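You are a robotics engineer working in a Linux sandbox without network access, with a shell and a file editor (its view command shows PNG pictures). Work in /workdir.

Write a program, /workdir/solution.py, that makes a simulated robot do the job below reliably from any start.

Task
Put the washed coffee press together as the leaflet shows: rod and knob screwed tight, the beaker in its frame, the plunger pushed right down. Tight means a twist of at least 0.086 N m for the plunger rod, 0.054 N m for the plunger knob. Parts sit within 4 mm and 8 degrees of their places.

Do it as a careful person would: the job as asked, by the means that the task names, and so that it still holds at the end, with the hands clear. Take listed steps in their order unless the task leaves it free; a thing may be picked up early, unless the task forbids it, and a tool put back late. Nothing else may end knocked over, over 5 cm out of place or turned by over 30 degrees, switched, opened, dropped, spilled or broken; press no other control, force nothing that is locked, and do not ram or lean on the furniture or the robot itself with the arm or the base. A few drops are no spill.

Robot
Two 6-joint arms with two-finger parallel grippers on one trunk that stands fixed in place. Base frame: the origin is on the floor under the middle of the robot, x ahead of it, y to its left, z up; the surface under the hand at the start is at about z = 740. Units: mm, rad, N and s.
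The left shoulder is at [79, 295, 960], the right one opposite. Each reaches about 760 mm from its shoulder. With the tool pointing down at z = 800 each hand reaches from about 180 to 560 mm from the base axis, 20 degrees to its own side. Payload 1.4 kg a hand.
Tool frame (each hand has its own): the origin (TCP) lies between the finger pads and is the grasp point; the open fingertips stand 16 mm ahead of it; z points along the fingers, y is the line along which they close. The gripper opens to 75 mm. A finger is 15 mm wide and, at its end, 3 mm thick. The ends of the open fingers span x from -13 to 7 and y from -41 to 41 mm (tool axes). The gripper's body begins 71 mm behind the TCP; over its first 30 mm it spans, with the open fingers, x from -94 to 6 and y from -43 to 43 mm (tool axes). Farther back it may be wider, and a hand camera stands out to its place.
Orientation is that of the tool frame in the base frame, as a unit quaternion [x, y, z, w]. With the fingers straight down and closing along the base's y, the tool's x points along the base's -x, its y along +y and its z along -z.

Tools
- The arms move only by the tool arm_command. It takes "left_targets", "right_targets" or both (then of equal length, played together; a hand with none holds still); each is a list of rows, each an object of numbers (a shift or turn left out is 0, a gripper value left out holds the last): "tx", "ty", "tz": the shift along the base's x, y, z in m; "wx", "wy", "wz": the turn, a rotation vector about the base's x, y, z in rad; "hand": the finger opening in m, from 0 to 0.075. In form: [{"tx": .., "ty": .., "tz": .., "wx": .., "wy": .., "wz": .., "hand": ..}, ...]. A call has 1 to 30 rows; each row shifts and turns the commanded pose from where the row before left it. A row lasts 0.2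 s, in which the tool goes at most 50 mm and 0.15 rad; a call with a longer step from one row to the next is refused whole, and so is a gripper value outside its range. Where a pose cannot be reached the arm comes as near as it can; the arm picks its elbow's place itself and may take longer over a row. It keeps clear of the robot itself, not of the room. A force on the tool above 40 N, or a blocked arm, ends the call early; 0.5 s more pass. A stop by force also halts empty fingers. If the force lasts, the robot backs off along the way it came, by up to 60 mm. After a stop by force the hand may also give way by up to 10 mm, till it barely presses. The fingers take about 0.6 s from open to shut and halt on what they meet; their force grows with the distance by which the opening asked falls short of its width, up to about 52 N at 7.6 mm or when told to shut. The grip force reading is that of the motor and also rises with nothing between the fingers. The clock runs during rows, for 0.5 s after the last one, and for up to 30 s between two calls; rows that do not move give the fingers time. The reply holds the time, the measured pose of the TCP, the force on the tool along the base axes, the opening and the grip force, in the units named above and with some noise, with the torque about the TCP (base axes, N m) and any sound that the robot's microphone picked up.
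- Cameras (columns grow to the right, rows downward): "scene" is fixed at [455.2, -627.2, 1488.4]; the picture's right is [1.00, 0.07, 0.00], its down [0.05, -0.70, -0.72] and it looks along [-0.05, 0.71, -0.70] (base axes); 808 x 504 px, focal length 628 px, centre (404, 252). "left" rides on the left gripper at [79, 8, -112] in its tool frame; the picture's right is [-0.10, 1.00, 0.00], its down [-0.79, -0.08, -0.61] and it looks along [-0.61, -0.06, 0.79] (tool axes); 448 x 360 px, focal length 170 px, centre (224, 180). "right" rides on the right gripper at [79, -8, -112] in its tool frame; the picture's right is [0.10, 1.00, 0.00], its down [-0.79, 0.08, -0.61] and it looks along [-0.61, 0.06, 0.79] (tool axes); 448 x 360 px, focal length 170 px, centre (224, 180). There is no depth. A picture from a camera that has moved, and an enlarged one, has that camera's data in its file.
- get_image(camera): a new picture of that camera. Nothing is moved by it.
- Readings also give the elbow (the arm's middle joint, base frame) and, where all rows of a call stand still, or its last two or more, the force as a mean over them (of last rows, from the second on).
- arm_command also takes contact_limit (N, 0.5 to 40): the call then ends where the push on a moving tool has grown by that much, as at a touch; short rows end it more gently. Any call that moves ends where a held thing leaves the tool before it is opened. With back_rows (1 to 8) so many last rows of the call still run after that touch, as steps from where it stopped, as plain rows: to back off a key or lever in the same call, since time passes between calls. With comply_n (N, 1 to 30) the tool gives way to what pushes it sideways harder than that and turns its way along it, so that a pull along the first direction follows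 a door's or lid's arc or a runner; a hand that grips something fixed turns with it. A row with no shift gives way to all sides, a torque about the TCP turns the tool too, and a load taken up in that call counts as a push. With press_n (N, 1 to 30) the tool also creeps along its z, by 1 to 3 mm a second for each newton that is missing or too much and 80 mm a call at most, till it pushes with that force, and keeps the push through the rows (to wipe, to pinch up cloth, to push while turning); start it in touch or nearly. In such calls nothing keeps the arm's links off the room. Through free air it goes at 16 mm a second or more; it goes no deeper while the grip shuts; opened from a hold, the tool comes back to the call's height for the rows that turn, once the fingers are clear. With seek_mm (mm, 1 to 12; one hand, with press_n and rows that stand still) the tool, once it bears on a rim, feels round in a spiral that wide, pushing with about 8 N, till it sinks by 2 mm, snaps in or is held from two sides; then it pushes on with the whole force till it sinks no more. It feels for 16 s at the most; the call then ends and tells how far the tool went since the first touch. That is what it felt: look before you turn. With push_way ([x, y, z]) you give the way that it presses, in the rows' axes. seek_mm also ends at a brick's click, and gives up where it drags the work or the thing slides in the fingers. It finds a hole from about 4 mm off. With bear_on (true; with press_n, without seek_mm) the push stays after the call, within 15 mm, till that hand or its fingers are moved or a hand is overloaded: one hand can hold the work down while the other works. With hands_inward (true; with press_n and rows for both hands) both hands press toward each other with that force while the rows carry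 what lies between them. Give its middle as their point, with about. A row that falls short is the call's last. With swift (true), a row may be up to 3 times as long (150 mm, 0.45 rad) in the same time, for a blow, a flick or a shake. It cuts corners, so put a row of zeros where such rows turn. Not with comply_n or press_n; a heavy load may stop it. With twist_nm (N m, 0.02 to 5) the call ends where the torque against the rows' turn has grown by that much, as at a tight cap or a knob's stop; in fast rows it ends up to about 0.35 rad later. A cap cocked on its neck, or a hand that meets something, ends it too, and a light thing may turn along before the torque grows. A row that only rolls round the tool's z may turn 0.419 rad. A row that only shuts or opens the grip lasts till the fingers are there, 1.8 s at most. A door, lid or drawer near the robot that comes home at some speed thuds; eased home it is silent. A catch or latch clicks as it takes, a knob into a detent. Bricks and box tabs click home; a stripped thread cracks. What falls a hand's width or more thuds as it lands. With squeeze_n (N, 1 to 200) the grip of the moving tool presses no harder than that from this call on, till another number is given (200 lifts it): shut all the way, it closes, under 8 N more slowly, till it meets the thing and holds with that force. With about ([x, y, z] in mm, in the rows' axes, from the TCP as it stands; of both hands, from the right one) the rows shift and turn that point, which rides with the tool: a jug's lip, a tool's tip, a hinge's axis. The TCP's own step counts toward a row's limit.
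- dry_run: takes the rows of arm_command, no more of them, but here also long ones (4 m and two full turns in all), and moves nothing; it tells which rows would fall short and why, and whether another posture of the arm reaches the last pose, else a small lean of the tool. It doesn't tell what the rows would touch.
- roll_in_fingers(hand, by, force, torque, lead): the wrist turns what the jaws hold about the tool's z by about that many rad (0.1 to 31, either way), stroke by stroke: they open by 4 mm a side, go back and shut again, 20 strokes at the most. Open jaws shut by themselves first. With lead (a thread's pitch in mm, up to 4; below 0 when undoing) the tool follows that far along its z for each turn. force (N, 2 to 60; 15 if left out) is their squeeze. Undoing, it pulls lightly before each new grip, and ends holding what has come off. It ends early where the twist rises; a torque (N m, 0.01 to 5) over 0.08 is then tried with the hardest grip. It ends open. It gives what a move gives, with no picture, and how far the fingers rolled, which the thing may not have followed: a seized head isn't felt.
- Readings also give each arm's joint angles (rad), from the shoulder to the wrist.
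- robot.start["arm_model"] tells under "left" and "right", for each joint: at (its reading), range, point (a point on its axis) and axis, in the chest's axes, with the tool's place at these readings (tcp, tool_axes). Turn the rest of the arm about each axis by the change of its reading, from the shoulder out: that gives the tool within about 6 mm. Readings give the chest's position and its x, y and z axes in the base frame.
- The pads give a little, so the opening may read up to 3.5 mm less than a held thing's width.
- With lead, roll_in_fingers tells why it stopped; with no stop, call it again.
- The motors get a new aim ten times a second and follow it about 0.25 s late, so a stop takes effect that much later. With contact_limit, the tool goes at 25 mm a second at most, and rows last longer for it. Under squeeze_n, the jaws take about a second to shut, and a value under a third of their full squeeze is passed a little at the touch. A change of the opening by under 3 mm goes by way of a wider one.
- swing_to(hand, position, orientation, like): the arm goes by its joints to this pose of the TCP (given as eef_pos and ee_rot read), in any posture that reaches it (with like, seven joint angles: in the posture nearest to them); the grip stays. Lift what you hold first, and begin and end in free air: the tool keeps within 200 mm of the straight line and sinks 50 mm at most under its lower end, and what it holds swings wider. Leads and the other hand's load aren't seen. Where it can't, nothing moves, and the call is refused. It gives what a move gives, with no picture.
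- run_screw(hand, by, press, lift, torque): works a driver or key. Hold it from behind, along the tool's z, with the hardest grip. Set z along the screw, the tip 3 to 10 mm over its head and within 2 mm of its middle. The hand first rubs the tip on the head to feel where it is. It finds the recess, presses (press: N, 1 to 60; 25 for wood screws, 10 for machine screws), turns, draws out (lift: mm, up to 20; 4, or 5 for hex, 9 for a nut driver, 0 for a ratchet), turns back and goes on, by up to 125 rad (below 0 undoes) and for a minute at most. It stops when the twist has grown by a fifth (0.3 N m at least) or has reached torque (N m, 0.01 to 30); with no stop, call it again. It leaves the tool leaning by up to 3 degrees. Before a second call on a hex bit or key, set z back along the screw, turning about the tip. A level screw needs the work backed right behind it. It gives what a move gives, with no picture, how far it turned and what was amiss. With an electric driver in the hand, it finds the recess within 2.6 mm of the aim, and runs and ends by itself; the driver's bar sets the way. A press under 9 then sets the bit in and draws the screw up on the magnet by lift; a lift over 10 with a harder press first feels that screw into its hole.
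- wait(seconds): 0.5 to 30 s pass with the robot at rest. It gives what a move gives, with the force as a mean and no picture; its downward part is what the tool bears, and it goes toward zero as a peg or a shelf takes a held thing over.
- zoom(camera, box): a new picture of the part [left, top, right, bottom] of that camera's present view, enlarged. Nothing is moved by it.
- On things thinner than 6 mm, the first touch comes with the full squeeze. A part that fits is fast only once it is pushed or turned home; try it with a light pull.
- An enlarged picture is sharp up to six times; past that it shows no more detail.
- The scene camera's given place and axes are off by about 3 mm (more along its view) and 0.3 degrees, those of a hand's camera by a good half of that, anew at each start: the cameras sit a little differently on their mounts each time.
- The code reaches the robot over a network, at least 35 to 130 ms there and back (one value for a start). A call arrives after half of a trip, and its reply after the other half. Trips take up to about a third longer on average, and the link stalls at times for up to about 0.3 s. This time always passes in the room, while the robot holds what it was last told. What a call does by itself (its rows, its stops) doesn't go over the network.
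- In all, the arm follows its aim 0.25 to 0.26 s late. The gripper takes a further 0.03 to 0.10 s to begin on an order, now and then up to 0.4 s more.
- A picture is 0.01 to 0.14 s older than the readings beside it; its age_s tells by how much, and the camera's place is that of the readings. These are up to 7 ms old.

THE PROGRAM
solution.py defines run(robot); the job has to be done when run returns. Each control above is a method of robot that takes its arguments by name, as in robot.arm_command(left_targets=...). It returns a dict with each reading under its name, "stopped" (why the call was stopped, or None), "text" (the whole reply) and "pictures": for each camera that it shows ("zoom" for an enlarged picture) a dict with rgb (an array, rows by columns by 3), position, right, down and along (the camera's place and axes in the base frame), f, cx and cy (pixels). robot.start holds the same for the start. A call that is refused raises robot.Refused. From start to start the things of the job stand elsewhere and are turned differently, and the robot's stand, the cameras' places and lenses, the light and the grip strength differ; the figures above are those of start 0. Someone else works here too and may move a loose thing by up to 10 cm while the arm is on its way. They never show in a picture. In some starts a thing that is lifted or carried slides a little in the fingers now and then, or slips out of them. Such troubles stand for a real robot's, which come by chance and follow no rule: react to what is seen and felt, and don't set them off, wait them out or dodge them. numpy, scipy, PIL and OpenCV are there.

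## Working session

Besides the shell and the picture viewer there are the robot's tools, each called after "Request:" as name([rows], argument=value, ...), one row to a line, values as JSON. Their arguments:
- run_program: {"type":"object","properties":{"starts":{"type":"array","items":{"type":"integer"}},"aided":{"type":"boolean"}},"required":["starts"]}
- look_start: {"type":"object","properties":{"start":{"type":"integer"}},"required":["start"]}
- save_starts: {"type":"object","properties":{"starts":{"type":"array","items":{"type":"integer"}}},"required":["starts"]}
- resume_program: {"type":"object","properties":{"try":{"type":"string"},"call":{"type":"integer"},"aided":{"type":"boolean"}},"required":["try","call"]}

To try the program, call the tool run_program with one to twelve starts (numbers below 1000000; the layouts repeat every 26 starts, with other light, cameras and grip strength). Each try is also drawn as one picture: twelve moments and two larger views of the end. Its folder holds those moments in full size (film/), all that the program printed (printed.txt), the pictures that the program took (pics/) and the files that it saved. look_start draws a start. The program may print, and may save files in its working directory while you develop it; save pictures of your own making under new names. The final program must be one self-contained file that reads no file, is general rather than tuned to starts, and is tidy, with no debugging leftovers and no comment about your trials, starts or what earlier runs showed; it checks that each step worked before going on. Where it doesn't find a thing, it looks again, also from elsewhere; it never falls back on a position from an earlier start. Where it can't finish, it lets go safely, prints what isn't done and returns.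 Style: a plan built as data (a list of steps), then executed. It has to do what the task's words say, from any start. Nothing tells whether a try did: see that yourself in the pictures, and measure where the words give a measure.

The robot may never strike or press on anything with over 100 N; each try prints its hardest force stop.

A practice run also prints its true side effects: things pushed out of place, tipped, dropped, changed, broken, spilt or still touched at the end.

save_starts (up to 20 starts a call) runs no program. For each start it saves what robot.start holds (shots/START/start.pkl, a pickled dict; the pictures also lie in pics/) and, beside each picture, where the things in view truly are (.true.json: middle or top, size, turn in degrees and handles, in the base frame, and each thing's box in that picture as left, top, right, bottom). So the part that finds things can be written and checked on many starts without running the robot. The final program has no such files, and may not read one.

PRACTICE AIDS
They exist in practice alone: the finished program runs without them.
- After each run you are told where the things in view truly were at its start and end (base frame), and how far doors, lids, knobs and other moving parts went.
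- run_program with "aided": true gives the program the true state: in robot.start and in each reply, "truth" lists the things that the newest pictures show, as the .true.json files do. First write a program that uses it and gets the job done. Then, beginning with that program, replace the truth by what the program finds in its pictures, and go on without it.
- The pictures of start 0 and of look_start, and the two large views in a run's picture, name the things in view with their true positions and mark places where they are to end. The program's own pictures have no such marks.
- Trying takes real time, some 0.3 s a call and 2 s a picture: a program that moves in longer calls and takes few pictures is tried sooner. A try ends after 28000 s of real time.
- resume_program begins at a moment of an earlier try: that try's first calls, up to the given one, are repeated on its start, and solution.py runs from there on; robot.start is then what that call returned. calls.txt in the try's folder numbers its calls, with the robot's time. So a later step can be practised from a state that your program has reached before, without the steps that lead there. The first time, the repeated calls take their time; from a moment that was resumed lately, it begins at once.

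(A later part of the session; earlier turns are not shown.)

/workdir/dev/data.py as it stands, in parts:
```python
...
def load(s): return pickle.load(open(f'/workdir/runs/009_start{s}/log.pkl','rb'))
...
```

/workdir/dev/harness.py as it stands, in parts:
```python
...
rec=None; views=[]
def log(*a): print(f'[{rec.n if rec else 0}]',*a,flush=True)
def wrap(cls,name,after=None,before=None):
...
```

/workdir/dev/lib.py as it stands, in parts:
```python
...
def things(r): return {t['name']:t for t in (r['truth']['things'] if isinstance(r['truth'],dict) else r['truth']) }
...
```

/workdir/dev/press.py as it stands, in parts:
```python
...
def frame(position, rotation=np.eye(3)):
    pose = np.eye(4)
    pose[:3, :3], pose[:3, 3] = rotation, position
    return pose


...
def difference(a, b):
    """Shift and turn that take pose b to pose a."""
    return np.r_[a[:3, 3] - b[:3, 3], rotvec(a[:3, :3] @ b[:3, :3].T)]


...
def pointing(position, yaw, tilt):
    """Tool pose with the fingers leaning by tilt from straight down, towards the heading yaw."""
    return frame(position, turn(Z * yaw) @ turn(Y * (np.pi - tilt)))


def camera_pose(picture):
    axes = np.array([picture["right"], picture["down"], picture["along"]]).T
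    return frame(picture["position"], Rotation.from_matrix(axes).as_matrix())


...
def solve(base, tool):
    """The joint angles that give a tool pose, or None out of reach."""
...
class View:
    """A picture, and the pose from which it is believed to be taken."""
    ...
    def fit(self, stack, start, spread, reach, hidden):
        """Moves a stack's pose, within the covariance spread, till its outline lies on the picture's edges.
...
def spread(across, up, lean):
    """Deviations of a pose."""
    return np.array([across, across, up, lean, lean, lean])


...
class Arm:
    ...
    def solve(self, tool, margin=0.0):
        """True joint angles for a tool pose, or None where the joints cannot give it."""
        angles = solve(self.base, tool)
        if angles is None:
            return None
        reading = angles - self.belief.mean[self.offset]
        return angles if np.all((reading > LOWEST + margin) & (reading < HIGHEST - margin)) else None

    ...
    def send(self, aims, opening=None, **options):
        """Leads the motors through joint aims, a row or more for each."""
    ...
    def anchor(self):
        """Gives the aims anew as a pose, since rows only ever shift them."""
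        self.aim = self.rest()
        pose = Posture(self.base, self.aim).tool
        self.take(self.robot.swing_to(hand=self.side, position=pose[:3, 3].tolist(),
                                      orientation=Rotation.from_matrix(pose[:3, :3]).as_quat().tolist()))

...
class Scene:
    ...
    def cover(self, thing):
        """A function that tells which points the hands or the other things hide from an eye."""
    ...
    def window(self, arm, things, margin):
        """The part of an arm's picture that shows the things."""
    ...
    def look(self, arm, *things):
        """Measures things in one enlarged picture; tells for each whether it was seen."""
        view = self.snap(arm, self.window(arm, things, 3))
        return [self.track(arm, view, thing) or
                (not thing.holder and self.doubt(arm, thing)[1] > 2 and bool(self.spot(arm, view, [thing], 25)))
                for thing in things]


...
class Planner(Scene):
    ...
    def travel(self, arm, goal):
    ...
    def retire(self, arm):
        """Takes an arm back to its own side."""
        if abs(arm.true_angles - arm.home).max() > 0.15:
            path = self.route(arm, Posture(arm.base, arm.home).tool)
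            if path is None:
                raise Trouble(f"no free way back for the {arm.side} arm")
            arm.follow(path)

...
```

```bash
cd /workdir; sed -i "s|def log(\*a): print(f'\[{rec.n if rec else 0}\]',\*a,flush=True)|def log(*a): print(f'[{rec.n if rec else 0}]',*a,file=open('log.txt','a'))|" dev/harness.py; cd runs/014_start4; ls | head -3; grep -v "^\[[0-9]*\]    [lr] .* ok " printed.txt | head -120 | cut -c1-170
cat > /workdir/dev/sheet.py <<'E'
import sys,glob,cv2,numpy as np
run=sorted(glob.glob(f'/workdir/runs/{sys.argv[1]}*'))[-1]; cols=int(sys.argv[2]); ims=[]
for a in sys.argv[3:]:
    f=f'{run}/r{int(a[1:]):04d}.png' if a[0]=='r' else f'{run}/v{int(a):04d}.jpg'
    ims.append(cv2.imread(f))
while len(ims)%cols: ims.append(0*ims[0])
cv2.imwrite('/workdir/tmp/a.png',np.vstack([np.hstack(ims[i:i+cols]) for i in range(0,len(ims),cols)]))
E
```

```text
calls.txt
film
film.png
[0] STEP 0 survey []
[3]  travel l [ 310.  140. 1010.] miss [ 0.8 -0.6  1.2  0.1  0.1  0.1]
[4]    spot l [('mesh d', 315, 134, 1.0), ('lid', 355, -142, 1.0), ('cross ', 367, -19, 1.0), ('spring', 410, 137, 0.8), ('frame', 495, 5, 0.8)]
[5]    spot l [('mesh d', 316, 135, 2.0), ('spring', 412, 138, 1.7)]
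[8]  travel r [ 310. -140. 1010.] miss [-1.4  0.  -0.2  0.1 -0.1  0.4]
[9]    spot r []
[9]    spot r [('lid', 356, -143, 2.0), ('knob', 405, -230, 0.8), ('beaker', 497, -139, 0.8)]
[10]    spot r [('spring', 411, 137, 2.7), ('mesh d', 316, 135, 3.0), ('lid', 355, -143, 2.9)]
[10]    spot r [('cross ', 366, -19, 2.0), ('frame', 493, 6, 1.9)]
[13]  travel l [ 340.  200. 1010.] miss [-2.  -0.3 -0.7 -0.1  0.2 -0.5]
[14]    spot l [('frame', 496, 10, 2.9), ('spring', 413, 142, 3.7), ('cross ', 369, -15, 2.9), ('lid', 356, -138, 3.8)]
[14]    spot l []
[15]    spot l []
[15]    spot l []
[18]  travel r [ 340. -200. 1010.] miss [-0.5  1.2 -0.9  0.1  0.2  0.3]
[19]    spot r []
[19]    spot r []
[20]    spot r [('cross ', 368, -14, 4.0), ('spring', 412, 142, 4.7), ('frame', 495, 10, 3.9)]
[20]    spot r [('rod', 492, 144, 1.0), ('beaker', 494, -133, 1.5)]
[23]  travel l [ 320.  260. 1000.] miss [-1.4 -0.2  0.2  0.  -0.2  0.1]
[24]    spot l [('frame', 493, 9, 4.9), ('spring', 412, 142, 5.7), ('mesh d', 317, 140, 4.0), ('cross ', 366, -14, 4.8)]
[24]    spot l []
[25]    spot l []
[25]    spot l []
[28]  travel r [ 320. -260. 1000.] miss [ 0.5  0.5  0.7  0.3 -0.3 -0.2]
[29]    spot r []
[29]    spot r []
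[30]    spot r [('cross ', 366, -14, 5.9), ('frame', 493, 10, 5.9), ('lid', 353, -137, 4.7), ('beaker', 493, -133, 2.5)]
[30]    spot r [('knob', 402, -225, 1.6)]
[33]  travel l [330.  60. 980.] miss [-3.2  0.2 -2.4  0.1  0.2 -0.1]
[34]    spot l [('frame', 493, 11, 7.0), ('lid', 352, -136, 5.6), ('cross ', 366, -13, 6.8)]
[34]    spot l []
[35]    spot l [('frame', 493, 12, 8.0), ('spring', 411, 144, 6.6)]
[35]    spot l [('rod', 491, 146, 2.1)]
[35] STEP 1 stack ['mesh disc', 1.8]
[35] grasp mesh disc left tilt 0.26 [-31.8  22.  132.1  11.6  -4.4 -16.8]
[36]  grip l 75.0 -> 74.8
[38]  travel l [313.3 142.7 822.2] miss [ 1.7 -0.4  0.9  0.   0.1 -0.3]
[40]  glide l miss [ 2.4  0.  -1.7  0.1 -0.1  0.2]
[42]  glide l miss [ 0.3  0.9 -1.1  0.1 -0.  -0.1]
[43]   nudge [ 0.   1.9 -5.1] [ 1.9 -0.   0.   1.  -2.  -0. ]
[45]  grip l 0 -> 57.7
[46]  grip l 0 -> 57.7
[47]  glide l miss [-1.   1.8  1.4  0.  -0.2  0.2]
[49]  travel l [363.2 -11.3 798.4] miss [ 1.  -0.1 -2.2  0.1  0.1  0.1]
[50]   rel [-0.2 -0.4 50.9] lean [0.8 0.5]
[52]  travel r [ 266.2 -137.8  945.9] miss [-1.   0.8 -1.  -0.1  0.5  0. ]
[53]   rel [ 0.  -0.5 51. ] lean [1.2 0.5]
[54]   rel [ 0.2 -0.7 51.2] lean [1.1 0.5]
[55]  glide l miss [-3.3  1.3 -2.   0.5  0.7 -0.1]
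[56]   rel [ 6.4 -3.7 29.5] lean [0.5 0.8]
[57]   rel [ 6.4 -4.1 29.6] lean [0.4 0.8]
[58]   nudge [0.1 8.7 9.4] [ 4.2 -1.3  3.1 14.1 10.9  2.4]
[59]   nudge [-0.1 -8.3  8.4] [  1.4  -0.9   0.8 -10.6   9.2   0. ]
[60]   nudge [0.  1.3 2.2] [-0.   0.8 -0.5  7.1  0.  -0. ]
[61]   nudge [-0.  -5.1  1.7] [ 0.7 -0.  -0.1 -6.1  0.7  0.1]
[62]   nudge [0.  1.  2.4] [ 0.   0.4 -0.2  6.6  4.  -0. ]
[63]   nudge [-0.  -5.3 -1.8] [-0.5 -0.1 -0.4  0.7 -1.8 -0. ]
[64]   rel [ 2.2 -3.1 28.9] lean [ 0.7 -0.6]
[65]   rel [ 1.4 -4.4 29.5] lean [ 0.7 -0.6]
[66]   nudge [ -0.   -4.4 -11.3] [  2.5  -1.8   2.3  -4.2 -12.3   1.6]
[67]   nudge [-0.  -2.8  7.5] [ 1.2  0.1 -0.3 -2.3 10.9  0. ]
[68]   rel [ 3.3 -4.1 29.4] lean [ 0.9 -0.3]
[69]   rel [ 2.7 -4.9 29.7] lean [ 0.7 -0.3]
[70]   nudge [ 0.   0.5 -8.6] [ 2.  -1.3  2.8 -2.2 -7.4  1.3]
[71]   nudge [-0.  -0.3  4.3] [ 0.7  0.1  0.1  0.1  5.1 -0. ]
[72]   nudge [-0.  -0.5  1.3] [ 0.1  0.9 -0.6 -0.  -0.   0. ]
[73]   nudge [0.  0.2 1.7] [-0.3 -0.1 -0.1 -0.   0.1 -0. ]
[74]   rel [ 3.9 -3.6 29.5] lean [ 0.7 -0.1]
[75]   rel [ 3.4 -4.3 29.8] lean [ 0.6 -0.1]
[76]   nudge [ 0.   0.5 -2.9] [ 0.8 -0.3  1.5 -1.8 -3.6  1.6]
[77]   nudge [0.  0.7 3.1] [ 0.7  0.1  0.  -0.   2.7  0.1]
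[78]   nudge [0.  0.7 2.2] [ 0.4 -0.2 -0.2  4.9  0.2 -0. ]
[79]   nudge [-0.  -4.   3.1] [ 0.1  0.5 -1.2  0.5  3.9 -0. ]
[80]   nudge [-0.  -3.2 -0.3] [ 0.   0.   0.1 -0.9 -0.  -0. ]
[81]   nudge [-0.  -2.5 -0.2] [ 0.4 -0.2 -0.2 -0.  -0.1  0. ]
[82]   rel [ 3.2 -3.2 29.5] lean [ 0.6 -0.4]
[83]   rel [ 2.7 -3.8 30. ] lean [ 0.5 -0.4]
[84]   nudge [-0.  -3.4 -4.1] [ 1.9 -0.4  0.1  3.6 -3.1  1.3]
[85]   nudge [-0.  -6.9  4.1] [-1.   0.1 -1.8 -3.9  4.  -0. ]
[86]   nudge [-0.  -1.1 -2.1] [-0.1 -0.9  0.5 -3.1 -2.  -0. ]
[87]   nudge [ 0.   1.3 -0.4] [-0.7  0.9 -0.3  1.2 -1.7 -0.1]
[88]   rel [ 4.3 -4.  30.7] lean [ 0.5 -0.1]
[89]   rel [ 4.1 -4.3 30.7] lean [ 0.4 -0.1]
[91]   rel [-0.5  0.5 12.4] lean [-1.2 -1.8]
[92]   rel [-0.5  0.4 12.3] lean [-1.3 -1.8]
[93]  grip l 74 -> 74.8
[94]  glide l miss [ 2.9 -2.9  6.2 -0.6 -0.8 -0. ]
[95]    l cross  NO - sd1.1 
[95]   rel [ 0.1 -0.1  2.1] lean [-0.1  0. ]
[96]    r cross  NO - sd0.4 
[96]   rel [-0.  -0.1  2.2] lean [ 0. -0.]
[96] STEP 2 stack ['spring plate', 2.6]
[96] grasp spring plate left tilt 0.55 [-26.9  26.8 129.4  -6.1 -10.3 -17.2]
[98]  grip l 75.0 -> 74.8
[100]  travel l [403.3 145.  822.1] miss [ 2.3 -0.3  0.2 -0.1 -0.4  0. ]
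[102]  glide l miss [-0.2  0.7 -0.3  0.1 -0.1  0.3]
[104]  glide l miss [ 1.9 -0.5  1.4  0.  -0.2  0.2]
[105]   nudge [-0.1 -9.7 -3. ] [  0.6  -0.5  -0.5 -22.2   1.7   2.1]
[106]   nudge [ 0.2 13.2 -2.9] [ 1.  -0.2  0.3  6.2 -2.   0. ]
[107]   nudge [0.1 6.8 1.3] [-0.7  0.2  0.2  0.1  3.9  0. ]
[108]   nudge [ 0.1  6.1 -4.2] [-0.4 -0.1 -0.1  1.9 -5.8 -0. ]
[109]   nudge [0.1 4.7 0.6] [ 0.5  0.  -0.1 -0.1  0.2 -0.1]
[110]   nudge [0.1 4.9 1.5] [-2.4  0.5 -1.8  4.  -0.2  0.1]
[112]  grip l 0 -> 57.3
[113]  grip l 0 -> 57.3
[114]  glide l miss [-0.   1.1 -0.4  0.1  0.1  0.1]
[116]  travel l [359.5  -8.7 797.5] miss [ 2.6 -1.2 -1.5 -0.1 -0.2  0.4]
[117]   rel [-3.9  1.4 48.5] lean [-0.4 -0.3]
[119]  travel r [ 301.1 -131.6  889.1] miss [ 2.2  0.5  3.3  0.5 -0.5  0.2]
[120]    r spring NO q0.35 n119 s-1.0 sd1.2 
[120]   rel [-3.9  1.4 48.5] lean [-0.4 -0.3]
[121]   rel [-3.4  1.  48.8] lean [-0.4 -0.2]
[122]  glide l miss [-2.2  1.3 -0.9  0.2 -0.1 -0.2]
[123]    r spring NO q0.27 n97 s-1.0 sd1.4 
[123]   rel [ 4.8 -4.1 27.9] lean [ 0.2 -0.1]
[124]   rel [ 4.3 -4.1 27.9] lean [ 0.  -0.1]
[125]   nudge [0.1 7.1 1.8] [ 3.1 -0.3  1.2  7.8  1.5  0. ]
[126]   nudge [-0.  -2.   7.8] [ 0.2  0.3 -0.3 -5.3  9.   0. ]
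[127]   nudge [ 0.   3.8 -0.9] [ 0.  -0.1 -0.3  9.8 -0.  -0. ]
```

```bash
cd /workdir/dev; python3 - <<'E'
import pickle
from press import *
np.set_printoptions(precision=2,suppress=True,linewidth=200)
st,log,shots=pickle.load(open('/workdir/runs/009_start3/log.pkl','rb'))
def pose(r,s): return frame(r[s+'_eef_pos'],Rotation.from_quat(r[s+'_ee_rot']).as_matrix())
for side in ('left','right'):
    M0=inv(pose(st,side))@camera_pose(st['pictures'][side]); print(M0[:3,3])
    for x in [x for x in shots if x['side']==side][::3]:
        print(difference(inv(pose(x['r'],side))@camera_pose(x['pic']),M0)*[1,1,1,1e3,1e3,1e3])
E
cat /workdir/runs/014_start4/calls.txt | sed -n '56,60p' | cut -c1-250
```

```text
[  79.31    7.12 -112.53]
[ 0.26 -0.19  0.05  0.11 -2.63 -1.38]
[-0.28  0.08 -0.07  1.8  -1.86 -0.07]
[ 0.16  0.2   0.11  0.51 -1.5   0.06]
[-0.64 -0.42  0.44 -0.21 -2.92 -0.1 ]
[ 0.69  0.57  0.11  1.35 -0.19 -0.39]
[-0.3   0.24 -0.07  1.56 -1.06 -0.77]
[  78.57   -7.77 -111.72]
[ 0.19 -0.14 -0.11 -1.02 -2.08  0.13]
[ 0.12 -0.6  -0.01 -0.56  0.29 -0.41]
[-0.16  0.08 -0.39  1.01 -0.58  0.45]
[ 0.18 -0.61 -0.22  0.06 -0.49  0.76]
[ 0.34  0.33  0.26 -0.57 -1.41  1.1 ]
[ 0.12 -0.34  0.    0.87 -0.39 -0.05]
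56 129.7 s zoom
57 130.1 s zoom
58 131.5 s arm_command
59 132.4 s arm_command
60 133.4 s arm_command
```

```bash
cd /workdir; python3 dev/sheet.py 014 4 44 56 57 91 123 124 146 150; cat > solution.py <<'E'
import sys; sys.path.insert(0,'/workdir/dev')
import harness as H, pickle
from press import *
def extra(job):
    H.DUMP=False; H.VERBOSE=False
    arm=job.arms[0]; mesh=job.things['mesh disc']; rng=np.random.default_rng(1); out=[]
    job.retire(job.arms[1])
    def seen():
        q=arm.angles; pic=job.robot.zoom(camera='left',box=job.window(arm,[mesh],6).tolist())['pictures']['zoom']; v=View(pic,arm.eye,arm.tone)
        f=v.fit(mesh.stack,mesh.pose,np.diag(spread(3,3,.003)**2),2.5,job.cover(mesh))
        return q,solve(arm.base,camera_pose(pic)@inv(arm.lens)),(f.pose[:3,3]-mesh.foot)@v.pose[:3,:3]
    W=np.array([0,0,0,1,1,0.]); A=np.array([.45,1,-1,1,1,.8])
    variants={'w1':[W*a*(-1)**k for k,a in enumerate(np.linspace(.045,.012,22))],
              'w2':[W*a*(-1)**k for k,a in enumerate(np.linspace(.032,.008,14)) for _ in (0,1)],
              'a1':[A*a*(-1)**k for k,a in enumerate(np.linspace(.045,.012,26))]}
    for tilt in (.26,.6):
        job.travel(arm,pointing(mesh.foot+Z*45,-.5,tilt)); job.look(arm,mesh); job.look(arm,mesh)
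        for name,wave in variants.items():
            arm.anchor(); c=arm.aim.copy()
            for k in range(7):
                aim=c+rng.uniform(-.005,.005,6)*(W if name[0]=='w' else .4)
                arm.send([aim+w for w in wave]+[aim]); out.append((tilt,name,aim,*seen()))
    pickle.dump(out,open('out.pkl','wb'))
def run(robot): H.run(robot,'/workdir/runs/014_start4/step1.pkl',1,extra)
E
```

```text
(no output)
```

View /workdir/tmp/a.png

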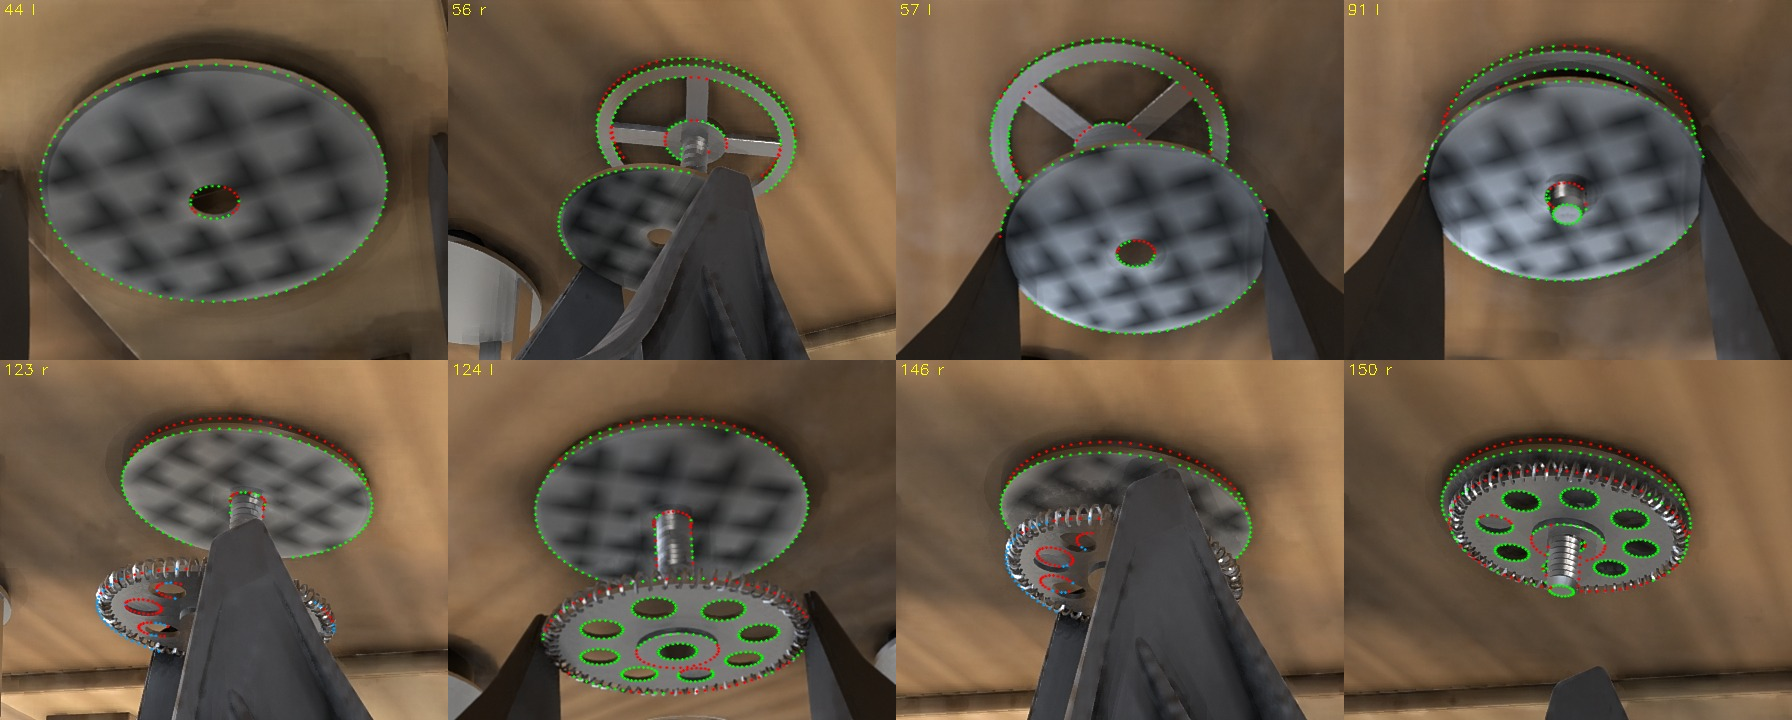

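Request:
resume_program(try="014_start4", call=35)

```text
start 4: the program ran to its end; ended at 363 s after 98 calls; force stops 0; side effects: none; picture: runs/015_start4/film.png
truly, at the start (base frame, mm): cross plate middle [367.0, -20.0, 749.0], turned -124.0 degrees; mesh disc middle [320.0, 136.0, 759.0], turned -90.0 degrees; spring plate middle [415.0, 135.0, 760.0], turned -90.0 degrees; press lid middle [350.0, -143.0, 759.0], turned -54.0 degrees; glass beaker middle [491.0, -142.0, 799.0], turned 106.0 degrees; press frame middle [513.0, 12.0, 793.0], turned 31.0 degrees; plunger rod middle [495.0, 135.0, 822.0], turned 180.0 degrees; plunger knob middle [397.0, -231.0, 752.0], turned -162.0 degrees; drying board middle [400.0, 135.0, 749.0], turned -90.0 degrees; pizza box lid flap middle [435.0, 378.0, 741.0], turned to 0.0 degrees (shut 90.0, open 0.0); tea towel middle [387.0, -407.0, 757.0]
truly, at the end (base frame, mm): cross plate middle [367.0, -20.0, 749.0], turned -124.0 degrees; mesh disc middle [320.0, 136.0, 759.0], turned -90.0 degrees; spring plate middle [415.0, 135.0, 760.0], turned -90.0 degrees; press lid middle [350.0, -143.0, 759.0], turned -54.0 degrees; glass beaker middle [491.0, -142.0, 799.0], turned 106.0 degrees; press frame middle [513.0, 12.0, 793.0], turned 31.0 degrees; plunger rod middle [495.0, 135.0, 822.0], turned 180.0 degrees; plunger knob middle [397.0, -231.0, 752.0], turned -162.0 degrees; drying board middle [400.0, 135.0, 749.0], turned -90.0 degrees; pizza box lid flap middle [435.0, 378.0, 741.0], turned to 0.0 degrees (shut 90.0, open 0.0); tea towel middle [387.0, -407.0, 757.0]; pizza box right lid wing middle [326.0, 488.0, 741.0], turned to 0.0 degrees (shut 90.0, open 0.0); pizza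 box lid middle [435.0, 491.0, 741.0], turned to 0.0 degrees (shut 90.0, open 0.0); pizza box left lid wing middle [544.0, 488.0, 741.0], turned to 0.0 degrees (shut 90.0, open 0.0); leaflet middle [740.0, 48.0, 873.0], turned -79.0 degrees; yellow napkin middle [627.0, -411.0, 755.0]
truly, parts that move: pizza box lid flap turns from 90 (shut) to 0 (open) degrees: 0 at the start, 0 to 0 on the way, 0 at the end; pizza box right lid wing turns from 90 (shut) to 0 (open) degrees: 0 at the start, 0 to 0 on the way, 0 at the end; pizza box lid turns from 90 (shut) to 0 (open) degrees: 0 at the start, 0 to 0 on the way, 0 at the end; pizza box left lid wing turns from 90 (shut) to 0 (open) degrees: 0 at the start, 0 to 0 on the way, 0 at the end; pizza box right back ear turns from 90 (shut) to 0 (open) degrees: 0 at the start, 0 to 0 on the way, 0 at the end; pizza box back wall turns from 90 (shut) to 0 (open) degrees: -0 at the start, -0 to -0 on the way, -0 at the end
```

```bash
cd /workdir; wc -l src/*.py dev/*.py; cat src/a_geometry.py src/b_shapes.py
```

```text
   129 src/a_geometry.py
    90 src/b_shapes.py
   174 src/c_vision.py
   117 src/d_belief.py
   213 src/e_arm.py
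   165 src/f_scene.py
   149 src/g_plan.py
   194 src/h_job.py
    11 src/z_run.py
    37 dev/ba1.py
    31 dev/ba2.py
     5 dev/data.py
    21 dev/fr1.py
     8 dev/fr2.py
    21 dev/fr3.py
    13 dev/fr4.py
     8 dev/g1.py
    19 dev/g2.py
    69 dev/harness.py
    13 dev/hooks.py
    18 dev/k1.py
    29 dev/kin.py
    95 dev/lib.py
    20 dev/look1.py
    20 dev/mock.py
    25 dev/obs1.py
    20 dev/pnp1.py
  1242 dev/press.py
     7 dev/sheet.py
    32 dev/t_calib.py
    17 dev/t_crop.py
    25 dev/t_hough.py
    21 dev/t_marks.py
    16 dev/t_spot.py
   159 dev/vis.py
  3233 total
"""Puts a coffee press together with two soft arms, guided by their hand cameras.

Lengths are in mm, angles in rad, forces in N. PLAN, at the end of the file, lists the steps.
"""
from collections import namedtuple
from dataclasses import dataclass
from itertools import product

import cv2
import numpy as np
from numpy.linalg import inv, norm
from scipy.spatial.transform import Rotation

TABLE = 740.0
X, Y, Z = np.eye(3)


class Trouble(Exception):
    """A step did not work out."""


# ---------------------------------------------------------------- geometry

def turn(vector):
    return cv2.Rodrigues(np.asarray(vector, float))[0]


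def rotvec(matrix):
    return Rotation.from_matrix(matrix).as_rotvec()


def frame(position, rotation=np.eye(3)):
    pose = np.eye(4)
    pose[:3, :3], pose[:3, 3] = rotation, position
    return pose


def apply(pose, points):
    return np.asarray(points, float) @ pose[:3, :3].T + pose[:3, 3]


def unit(vector):
    return vector / np.maximum(norm(vector, axis=-1, keepdims=True), 1e-12)


def difference(a, b):
    """Shift and turn that take pose b to pose a."""
    return np.r_[a[:3, 3] - b[:3, 3], rotvec(a[:3, :3] @ b[:3, :3].T)]


def moved(pose, step):
    return frame(pose[:3, 3] + step[:3], turn(step[3:]) @ pose[:3, :3])


def spun(pose, centre, vector):
    """The pose turned by a rotation vector about a point."""
    return frame(centre, turn(vector)) @ frame(-centre) @ pose


def lean_between(a, b):
    """The rotation vector that takes direction a to direction b."""
    axis = np.cross(a, b)
    return unit(axis) * np.arctan2(norm(axis), a @ b)


def pointing(position, yaw, tilt):
    """Tool pose with the fingers leaning by tilt from straight down, towards the heading yaw."""
    return frame(position, turn(Z * yaw) @ turn(Y * (np.pi - tilt)))


def camera_pose(picture):
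    axes = np.array([picture["right"], picture["down"], picture["along"]]).T
    return frame(picture["position"], Rotation.from_matrix(axes).as_matrix())


# ---------------------------------------------------------------- arm kinematics

AXES = np.array([Z, Y, Y, Y, X, Z])
LINKS = np.array([[20, 0, 0], [0, 0, 264], [-60, 0, 245], [0, 0, 73.5], [0, 0, 0], [44, 0, 166.6]])
LOWEST = np.array([-2.2, -1.2, 0.5, -1.45, -1.3, -1.95])
HIGHEST = np.array([2.2, 1.9, 2.9, 1.45, 1.3, 1.95])
MASSES = np.array([1.4, 1.0, 0.45, 0.4, 0.7])


class Posture:
    """An arm's links at given joint angles."""

    def __init__(self, base, angles):
        self.frames = []
        rotation, point = np.eye(3), base
        for axis, link, angle in zip(AXES, LINKS, angles):
            rotation = rotation @ turn(axis * angle)
            self.frames.append(frame(point, rotation))
            point = point + rotation @ link
        self.frames = np.array(self.frames)
        self.tool = frame(point, rotation)
        self.points = self.frames[:, :3, 3]
        self.axes = np.einsum("nij,nj->ni", self.frames[:, :3, :3], AXES)

    def jacobian(self, point):
        return np.vstack([np.cross(self.axes, point - self.points).T, self.axes.T])

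    def weight(self):
        """The torque of the arm's own weight about each joint, in N m."""
        centres = np.vstack([(self.points[1:] + self.points[[2, 3, 4, 5, 5]])[:4] / 2, apply(self.tool, [-38, 0, -100])])
        levers = centres[None] - self.points[:, None]
        torques = np.einsum("jmk,jk->jm", np.cross(levers, -Z), self.axes) * MASSES * 0.00981
        return np.triu(torques, -1).sum(1)


def solve(base, tool):
    """The joint angles that give a tool pose, or None out of reach."""
    wrist = apply(tool, -LINKS[5]) - base
    swing = np.arctan2(wrist[1], wrist[0])
    axes = turn(-Z * swing) @ tool[:3, :3]
    pitch = np.arctan2(axes[0, 2], axes[2, 2]) % (2 * np.pi)
    out = np.hypot(*wrist[:2]) - LINKS[0, 0] - LINKS[3, 2] * np.sin(pitch)
    up = wrist[2] - LINKS[3, 2] * np.cos(pitch)
    upper, fore = norm(LINKS[1:3], axis=1)
    cosine = (out ** 2 + up ** 2 - upper ** 2 - fore ** 2) / (2 * upper * fore)
    if abs(cosine) > 1:
        return None
    bend = np.arccos(cosine)
    shoulder = np.arctan2(out, up) - np.arctan2(fore * np.sin(bend), upper + fore * cosine)
    elbow = bend - np.arctan2(LINKS[2, 0], LINKS[2, 2])
    return np.array([swing, shoulder, elbow, pitch - shoulder - elbow,
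                     -np.arcsin(axes[1, 2]), np.arctan2(axes[1, 0], axes[1, 1])])


# ---------------------------------------------------------------- the parts

@dataclass
class Shape:
    """A round part, with heights from its foot.

    rings (radius, height) and walls (radius, from, to) are its visible edges; solids (inner radius,
    outer radius, from, to) hide what lies behind them; marks (height, inner radius, outer radius,
    look, poor share, good share) tell it from other things; rest is its foot's height over the table,
    quality the share of its edges that a picture usually shows.
    """
    radius: float
    height: float
    rest: float = 0.0
    mass: float = 0.02
    quality: float = 0.65
    rings: tuple = ()
    walls: tuple = ()
    solids: tuple = ()
    ball: tuple = ()
    holes: tuple = ()
    marks: tuple = ()


SHAPES = {
    "cross plate": Shape(
        29, 18, rings=((29, 1.8), (29, 0), (24.9, 1.8), (24.9, 0), (9.1, 1.8), (3, 18)), walls=((4, 4, 16.5),),
        solids=((24.9, 29, 0, 1.8), (0, 4, 0, 17)),
        marks=((2, 25.5, 28.3, "grey", .25, .75), (2, 34, 40, "wood", .5, .95), (2, 13, 20, "wood", .25, .6),
               (4, 0, 6, "grey", .3, .8))),
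    "mesh disc": Shape(
        30, 1, rest=18, mass=0.01, quality=0.8, rings=((30.1, 0.8), (4.25, 0.8)), solids=((4.25, 30, 0, 0.8),),
        marks=((1, 14, 22, "grey", .75, .95), (1, 22, 27, "grey", .6, .95), (1, 35, 41, "wood", .5, .95),
               (1, 6, 20, "lit", .55, .85), (1, 0, 2.5, "wood", -.3, .3))),
    "spring plate": Shape(
        29.5, 4, rest=18, quality=0.6, rings=((9, 3.8), (4.25, 3.8), (28.8, 2.5)), holes=(8, 18, 4.3, 2.3),
        solids=((4.25, 28, 0, 2.3), (4.25, 9, 0, 3.8)),
        marks=((3, 7, 11, "grey", .5, .9), (3, 24, 27, "grey", .4, .8), (3, 16, 20, "wood", .05, .25),
               (3, 35, 41, "wood", .5, .95))),
    "rod": Shape(
        8, 148, rest=8, mass=0.04, quality=0.54, rings=((8, 0), (8, 16), (3, 139), (2, 148)),
        walls=((8, 1, 15), (3, 26, 137), (2.5, 140, 147)), solids=((0, 8, 0, 16), (0, 3, 16, 139), (0, 2.5, 139, 147.5)),
        marks=((17, 0, 6, "grey", .2, .8), (8, 12, 17, "wood", .5, .9), (16, 8, 8, "rim", .1, .6),
               (145, 0, 2, "grey", .1, .7))),
    "lid": Shape(
        35.5, 38, mass=0.04, rings=((35.5, 13), (9.2, 36.6), (3.4, 37.7)), walls=((9.2, 26, 36),),
        solids=((3.4, 9.2, 20, 36.6), (3.4, 35.5, 12.5, 13), (3.4, 28, 13, 18), (3.4, 18, 18, 23)),
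        marks=((17, 15, 30, "grey", .45, .8), (13, 41, 47, "wood", .45, .9), (33, 0, 7, "dark", .4, .85),
               (17, 18, 30, "lit", .5, .9))),
    "knob": Shape(
        13.3, 25, mass=0.01, quality=0.73, ball=(13.2, 12), solids=((0, 11, 5, 19), (0, 7, 1, 23)),
        marks=((12, 0, 10, "dark", .5, .9), (12, 0, 10, "grey", .3, .7), (12, 20, 27, "wood", .6, .95),
               (12, 20, 27, "lit", .6, .95))),
    "frame": Shape(
        37, 73, quality=0.68, rings=((36.8, 73), (34.2, 55.5), (36.8, 5.5)), solids=((34.2, 35, 55.5, 72),),
        marks=((6, 0, 30, "grey", .2, .6), (73, 36.8, 36.8, "rim", .1, .6), (5.5, 36.8, 36.8, "rim", .05, .5))),
    "beaker": Shape(
        33, 118.5, mass=0.1, quality=0.62, rings=((33.1, 118.4), (31.7, 118.6)), walls=((33, 5, 112),),
        marks=((118.5, 32.3, 32.3, "rim", .1, .7),)),
}


def hidden_by_solids(solids, points, eye, margin):
    """Which points have one of the solids, grown by margin, between them and the eye."""
    if not len(solids):
        return np.zeros(len(points), bool)
    inner, outer, low, high = np.array(solids, float).T[:, :, None]
    ray = eye - points
    rise = np.where(abs(ray[:, 2]) < 1e-6, 1e-6, ray[:, 2])
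    ends = np.array([(low - margin - points[:, 2]) / rise, (high + margin - points[:, 2]) / rise])
    first, last = np.clip(ends.min(0), 0, 1), np.clip(ends.max(0), 0, 1)
    nearest = np.clip(-(points * ray)[:, :2].sum(1) / np.maximum((ray[:, :2] ** 2).sum(1), 1e-9), first, last)
    radii = norm(points[:, :2] + np.array([first, last, nearest])[..., None] * ray[:, :2], axis=-1)
    return ((last > first) & (radii[2] < outer + margin) & (radii[:2].max(0) > inner - margin)).any(0)


def hidden_by_hand(opening, points, eye):
    """Which points, in the tool's frame, lie behind the fingers or the gripper's body."""
    half = opening / 2
    blocks = [[(0, 0, 1, 18), (0, 0, -1, 70), (1, 0, 0, 8), (-1, 0, 1.1, 25), (0, -side, 0, 1 - half),
               (0, side, .36, half + 10.5)] for side in (1, -1)]
    blocks.append([(0, 0, 1, -56), (0, 0, -1, 200), (1, 0, 0, 6), (-1, 0, 0, 96), (0, 1, 0, 48), (0, -1, 0, 48)])
    blocks = np.array(blocks)
    room = blocks[..., 3:] - blocks[..., :3] @ points.T
    rate = blocks[..., :3] @ (eye - points).T
    limit = room / np.where(abs(rate) < 1e-9, 1e-9, rate)
    first, last = np.where(rate < 0, limit, 0).max(1), np.where(rate >= 0, limit, 1).min(1)
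    return (np.minimum(last, 1) > np.maximum(first, 0)).any(0)
```

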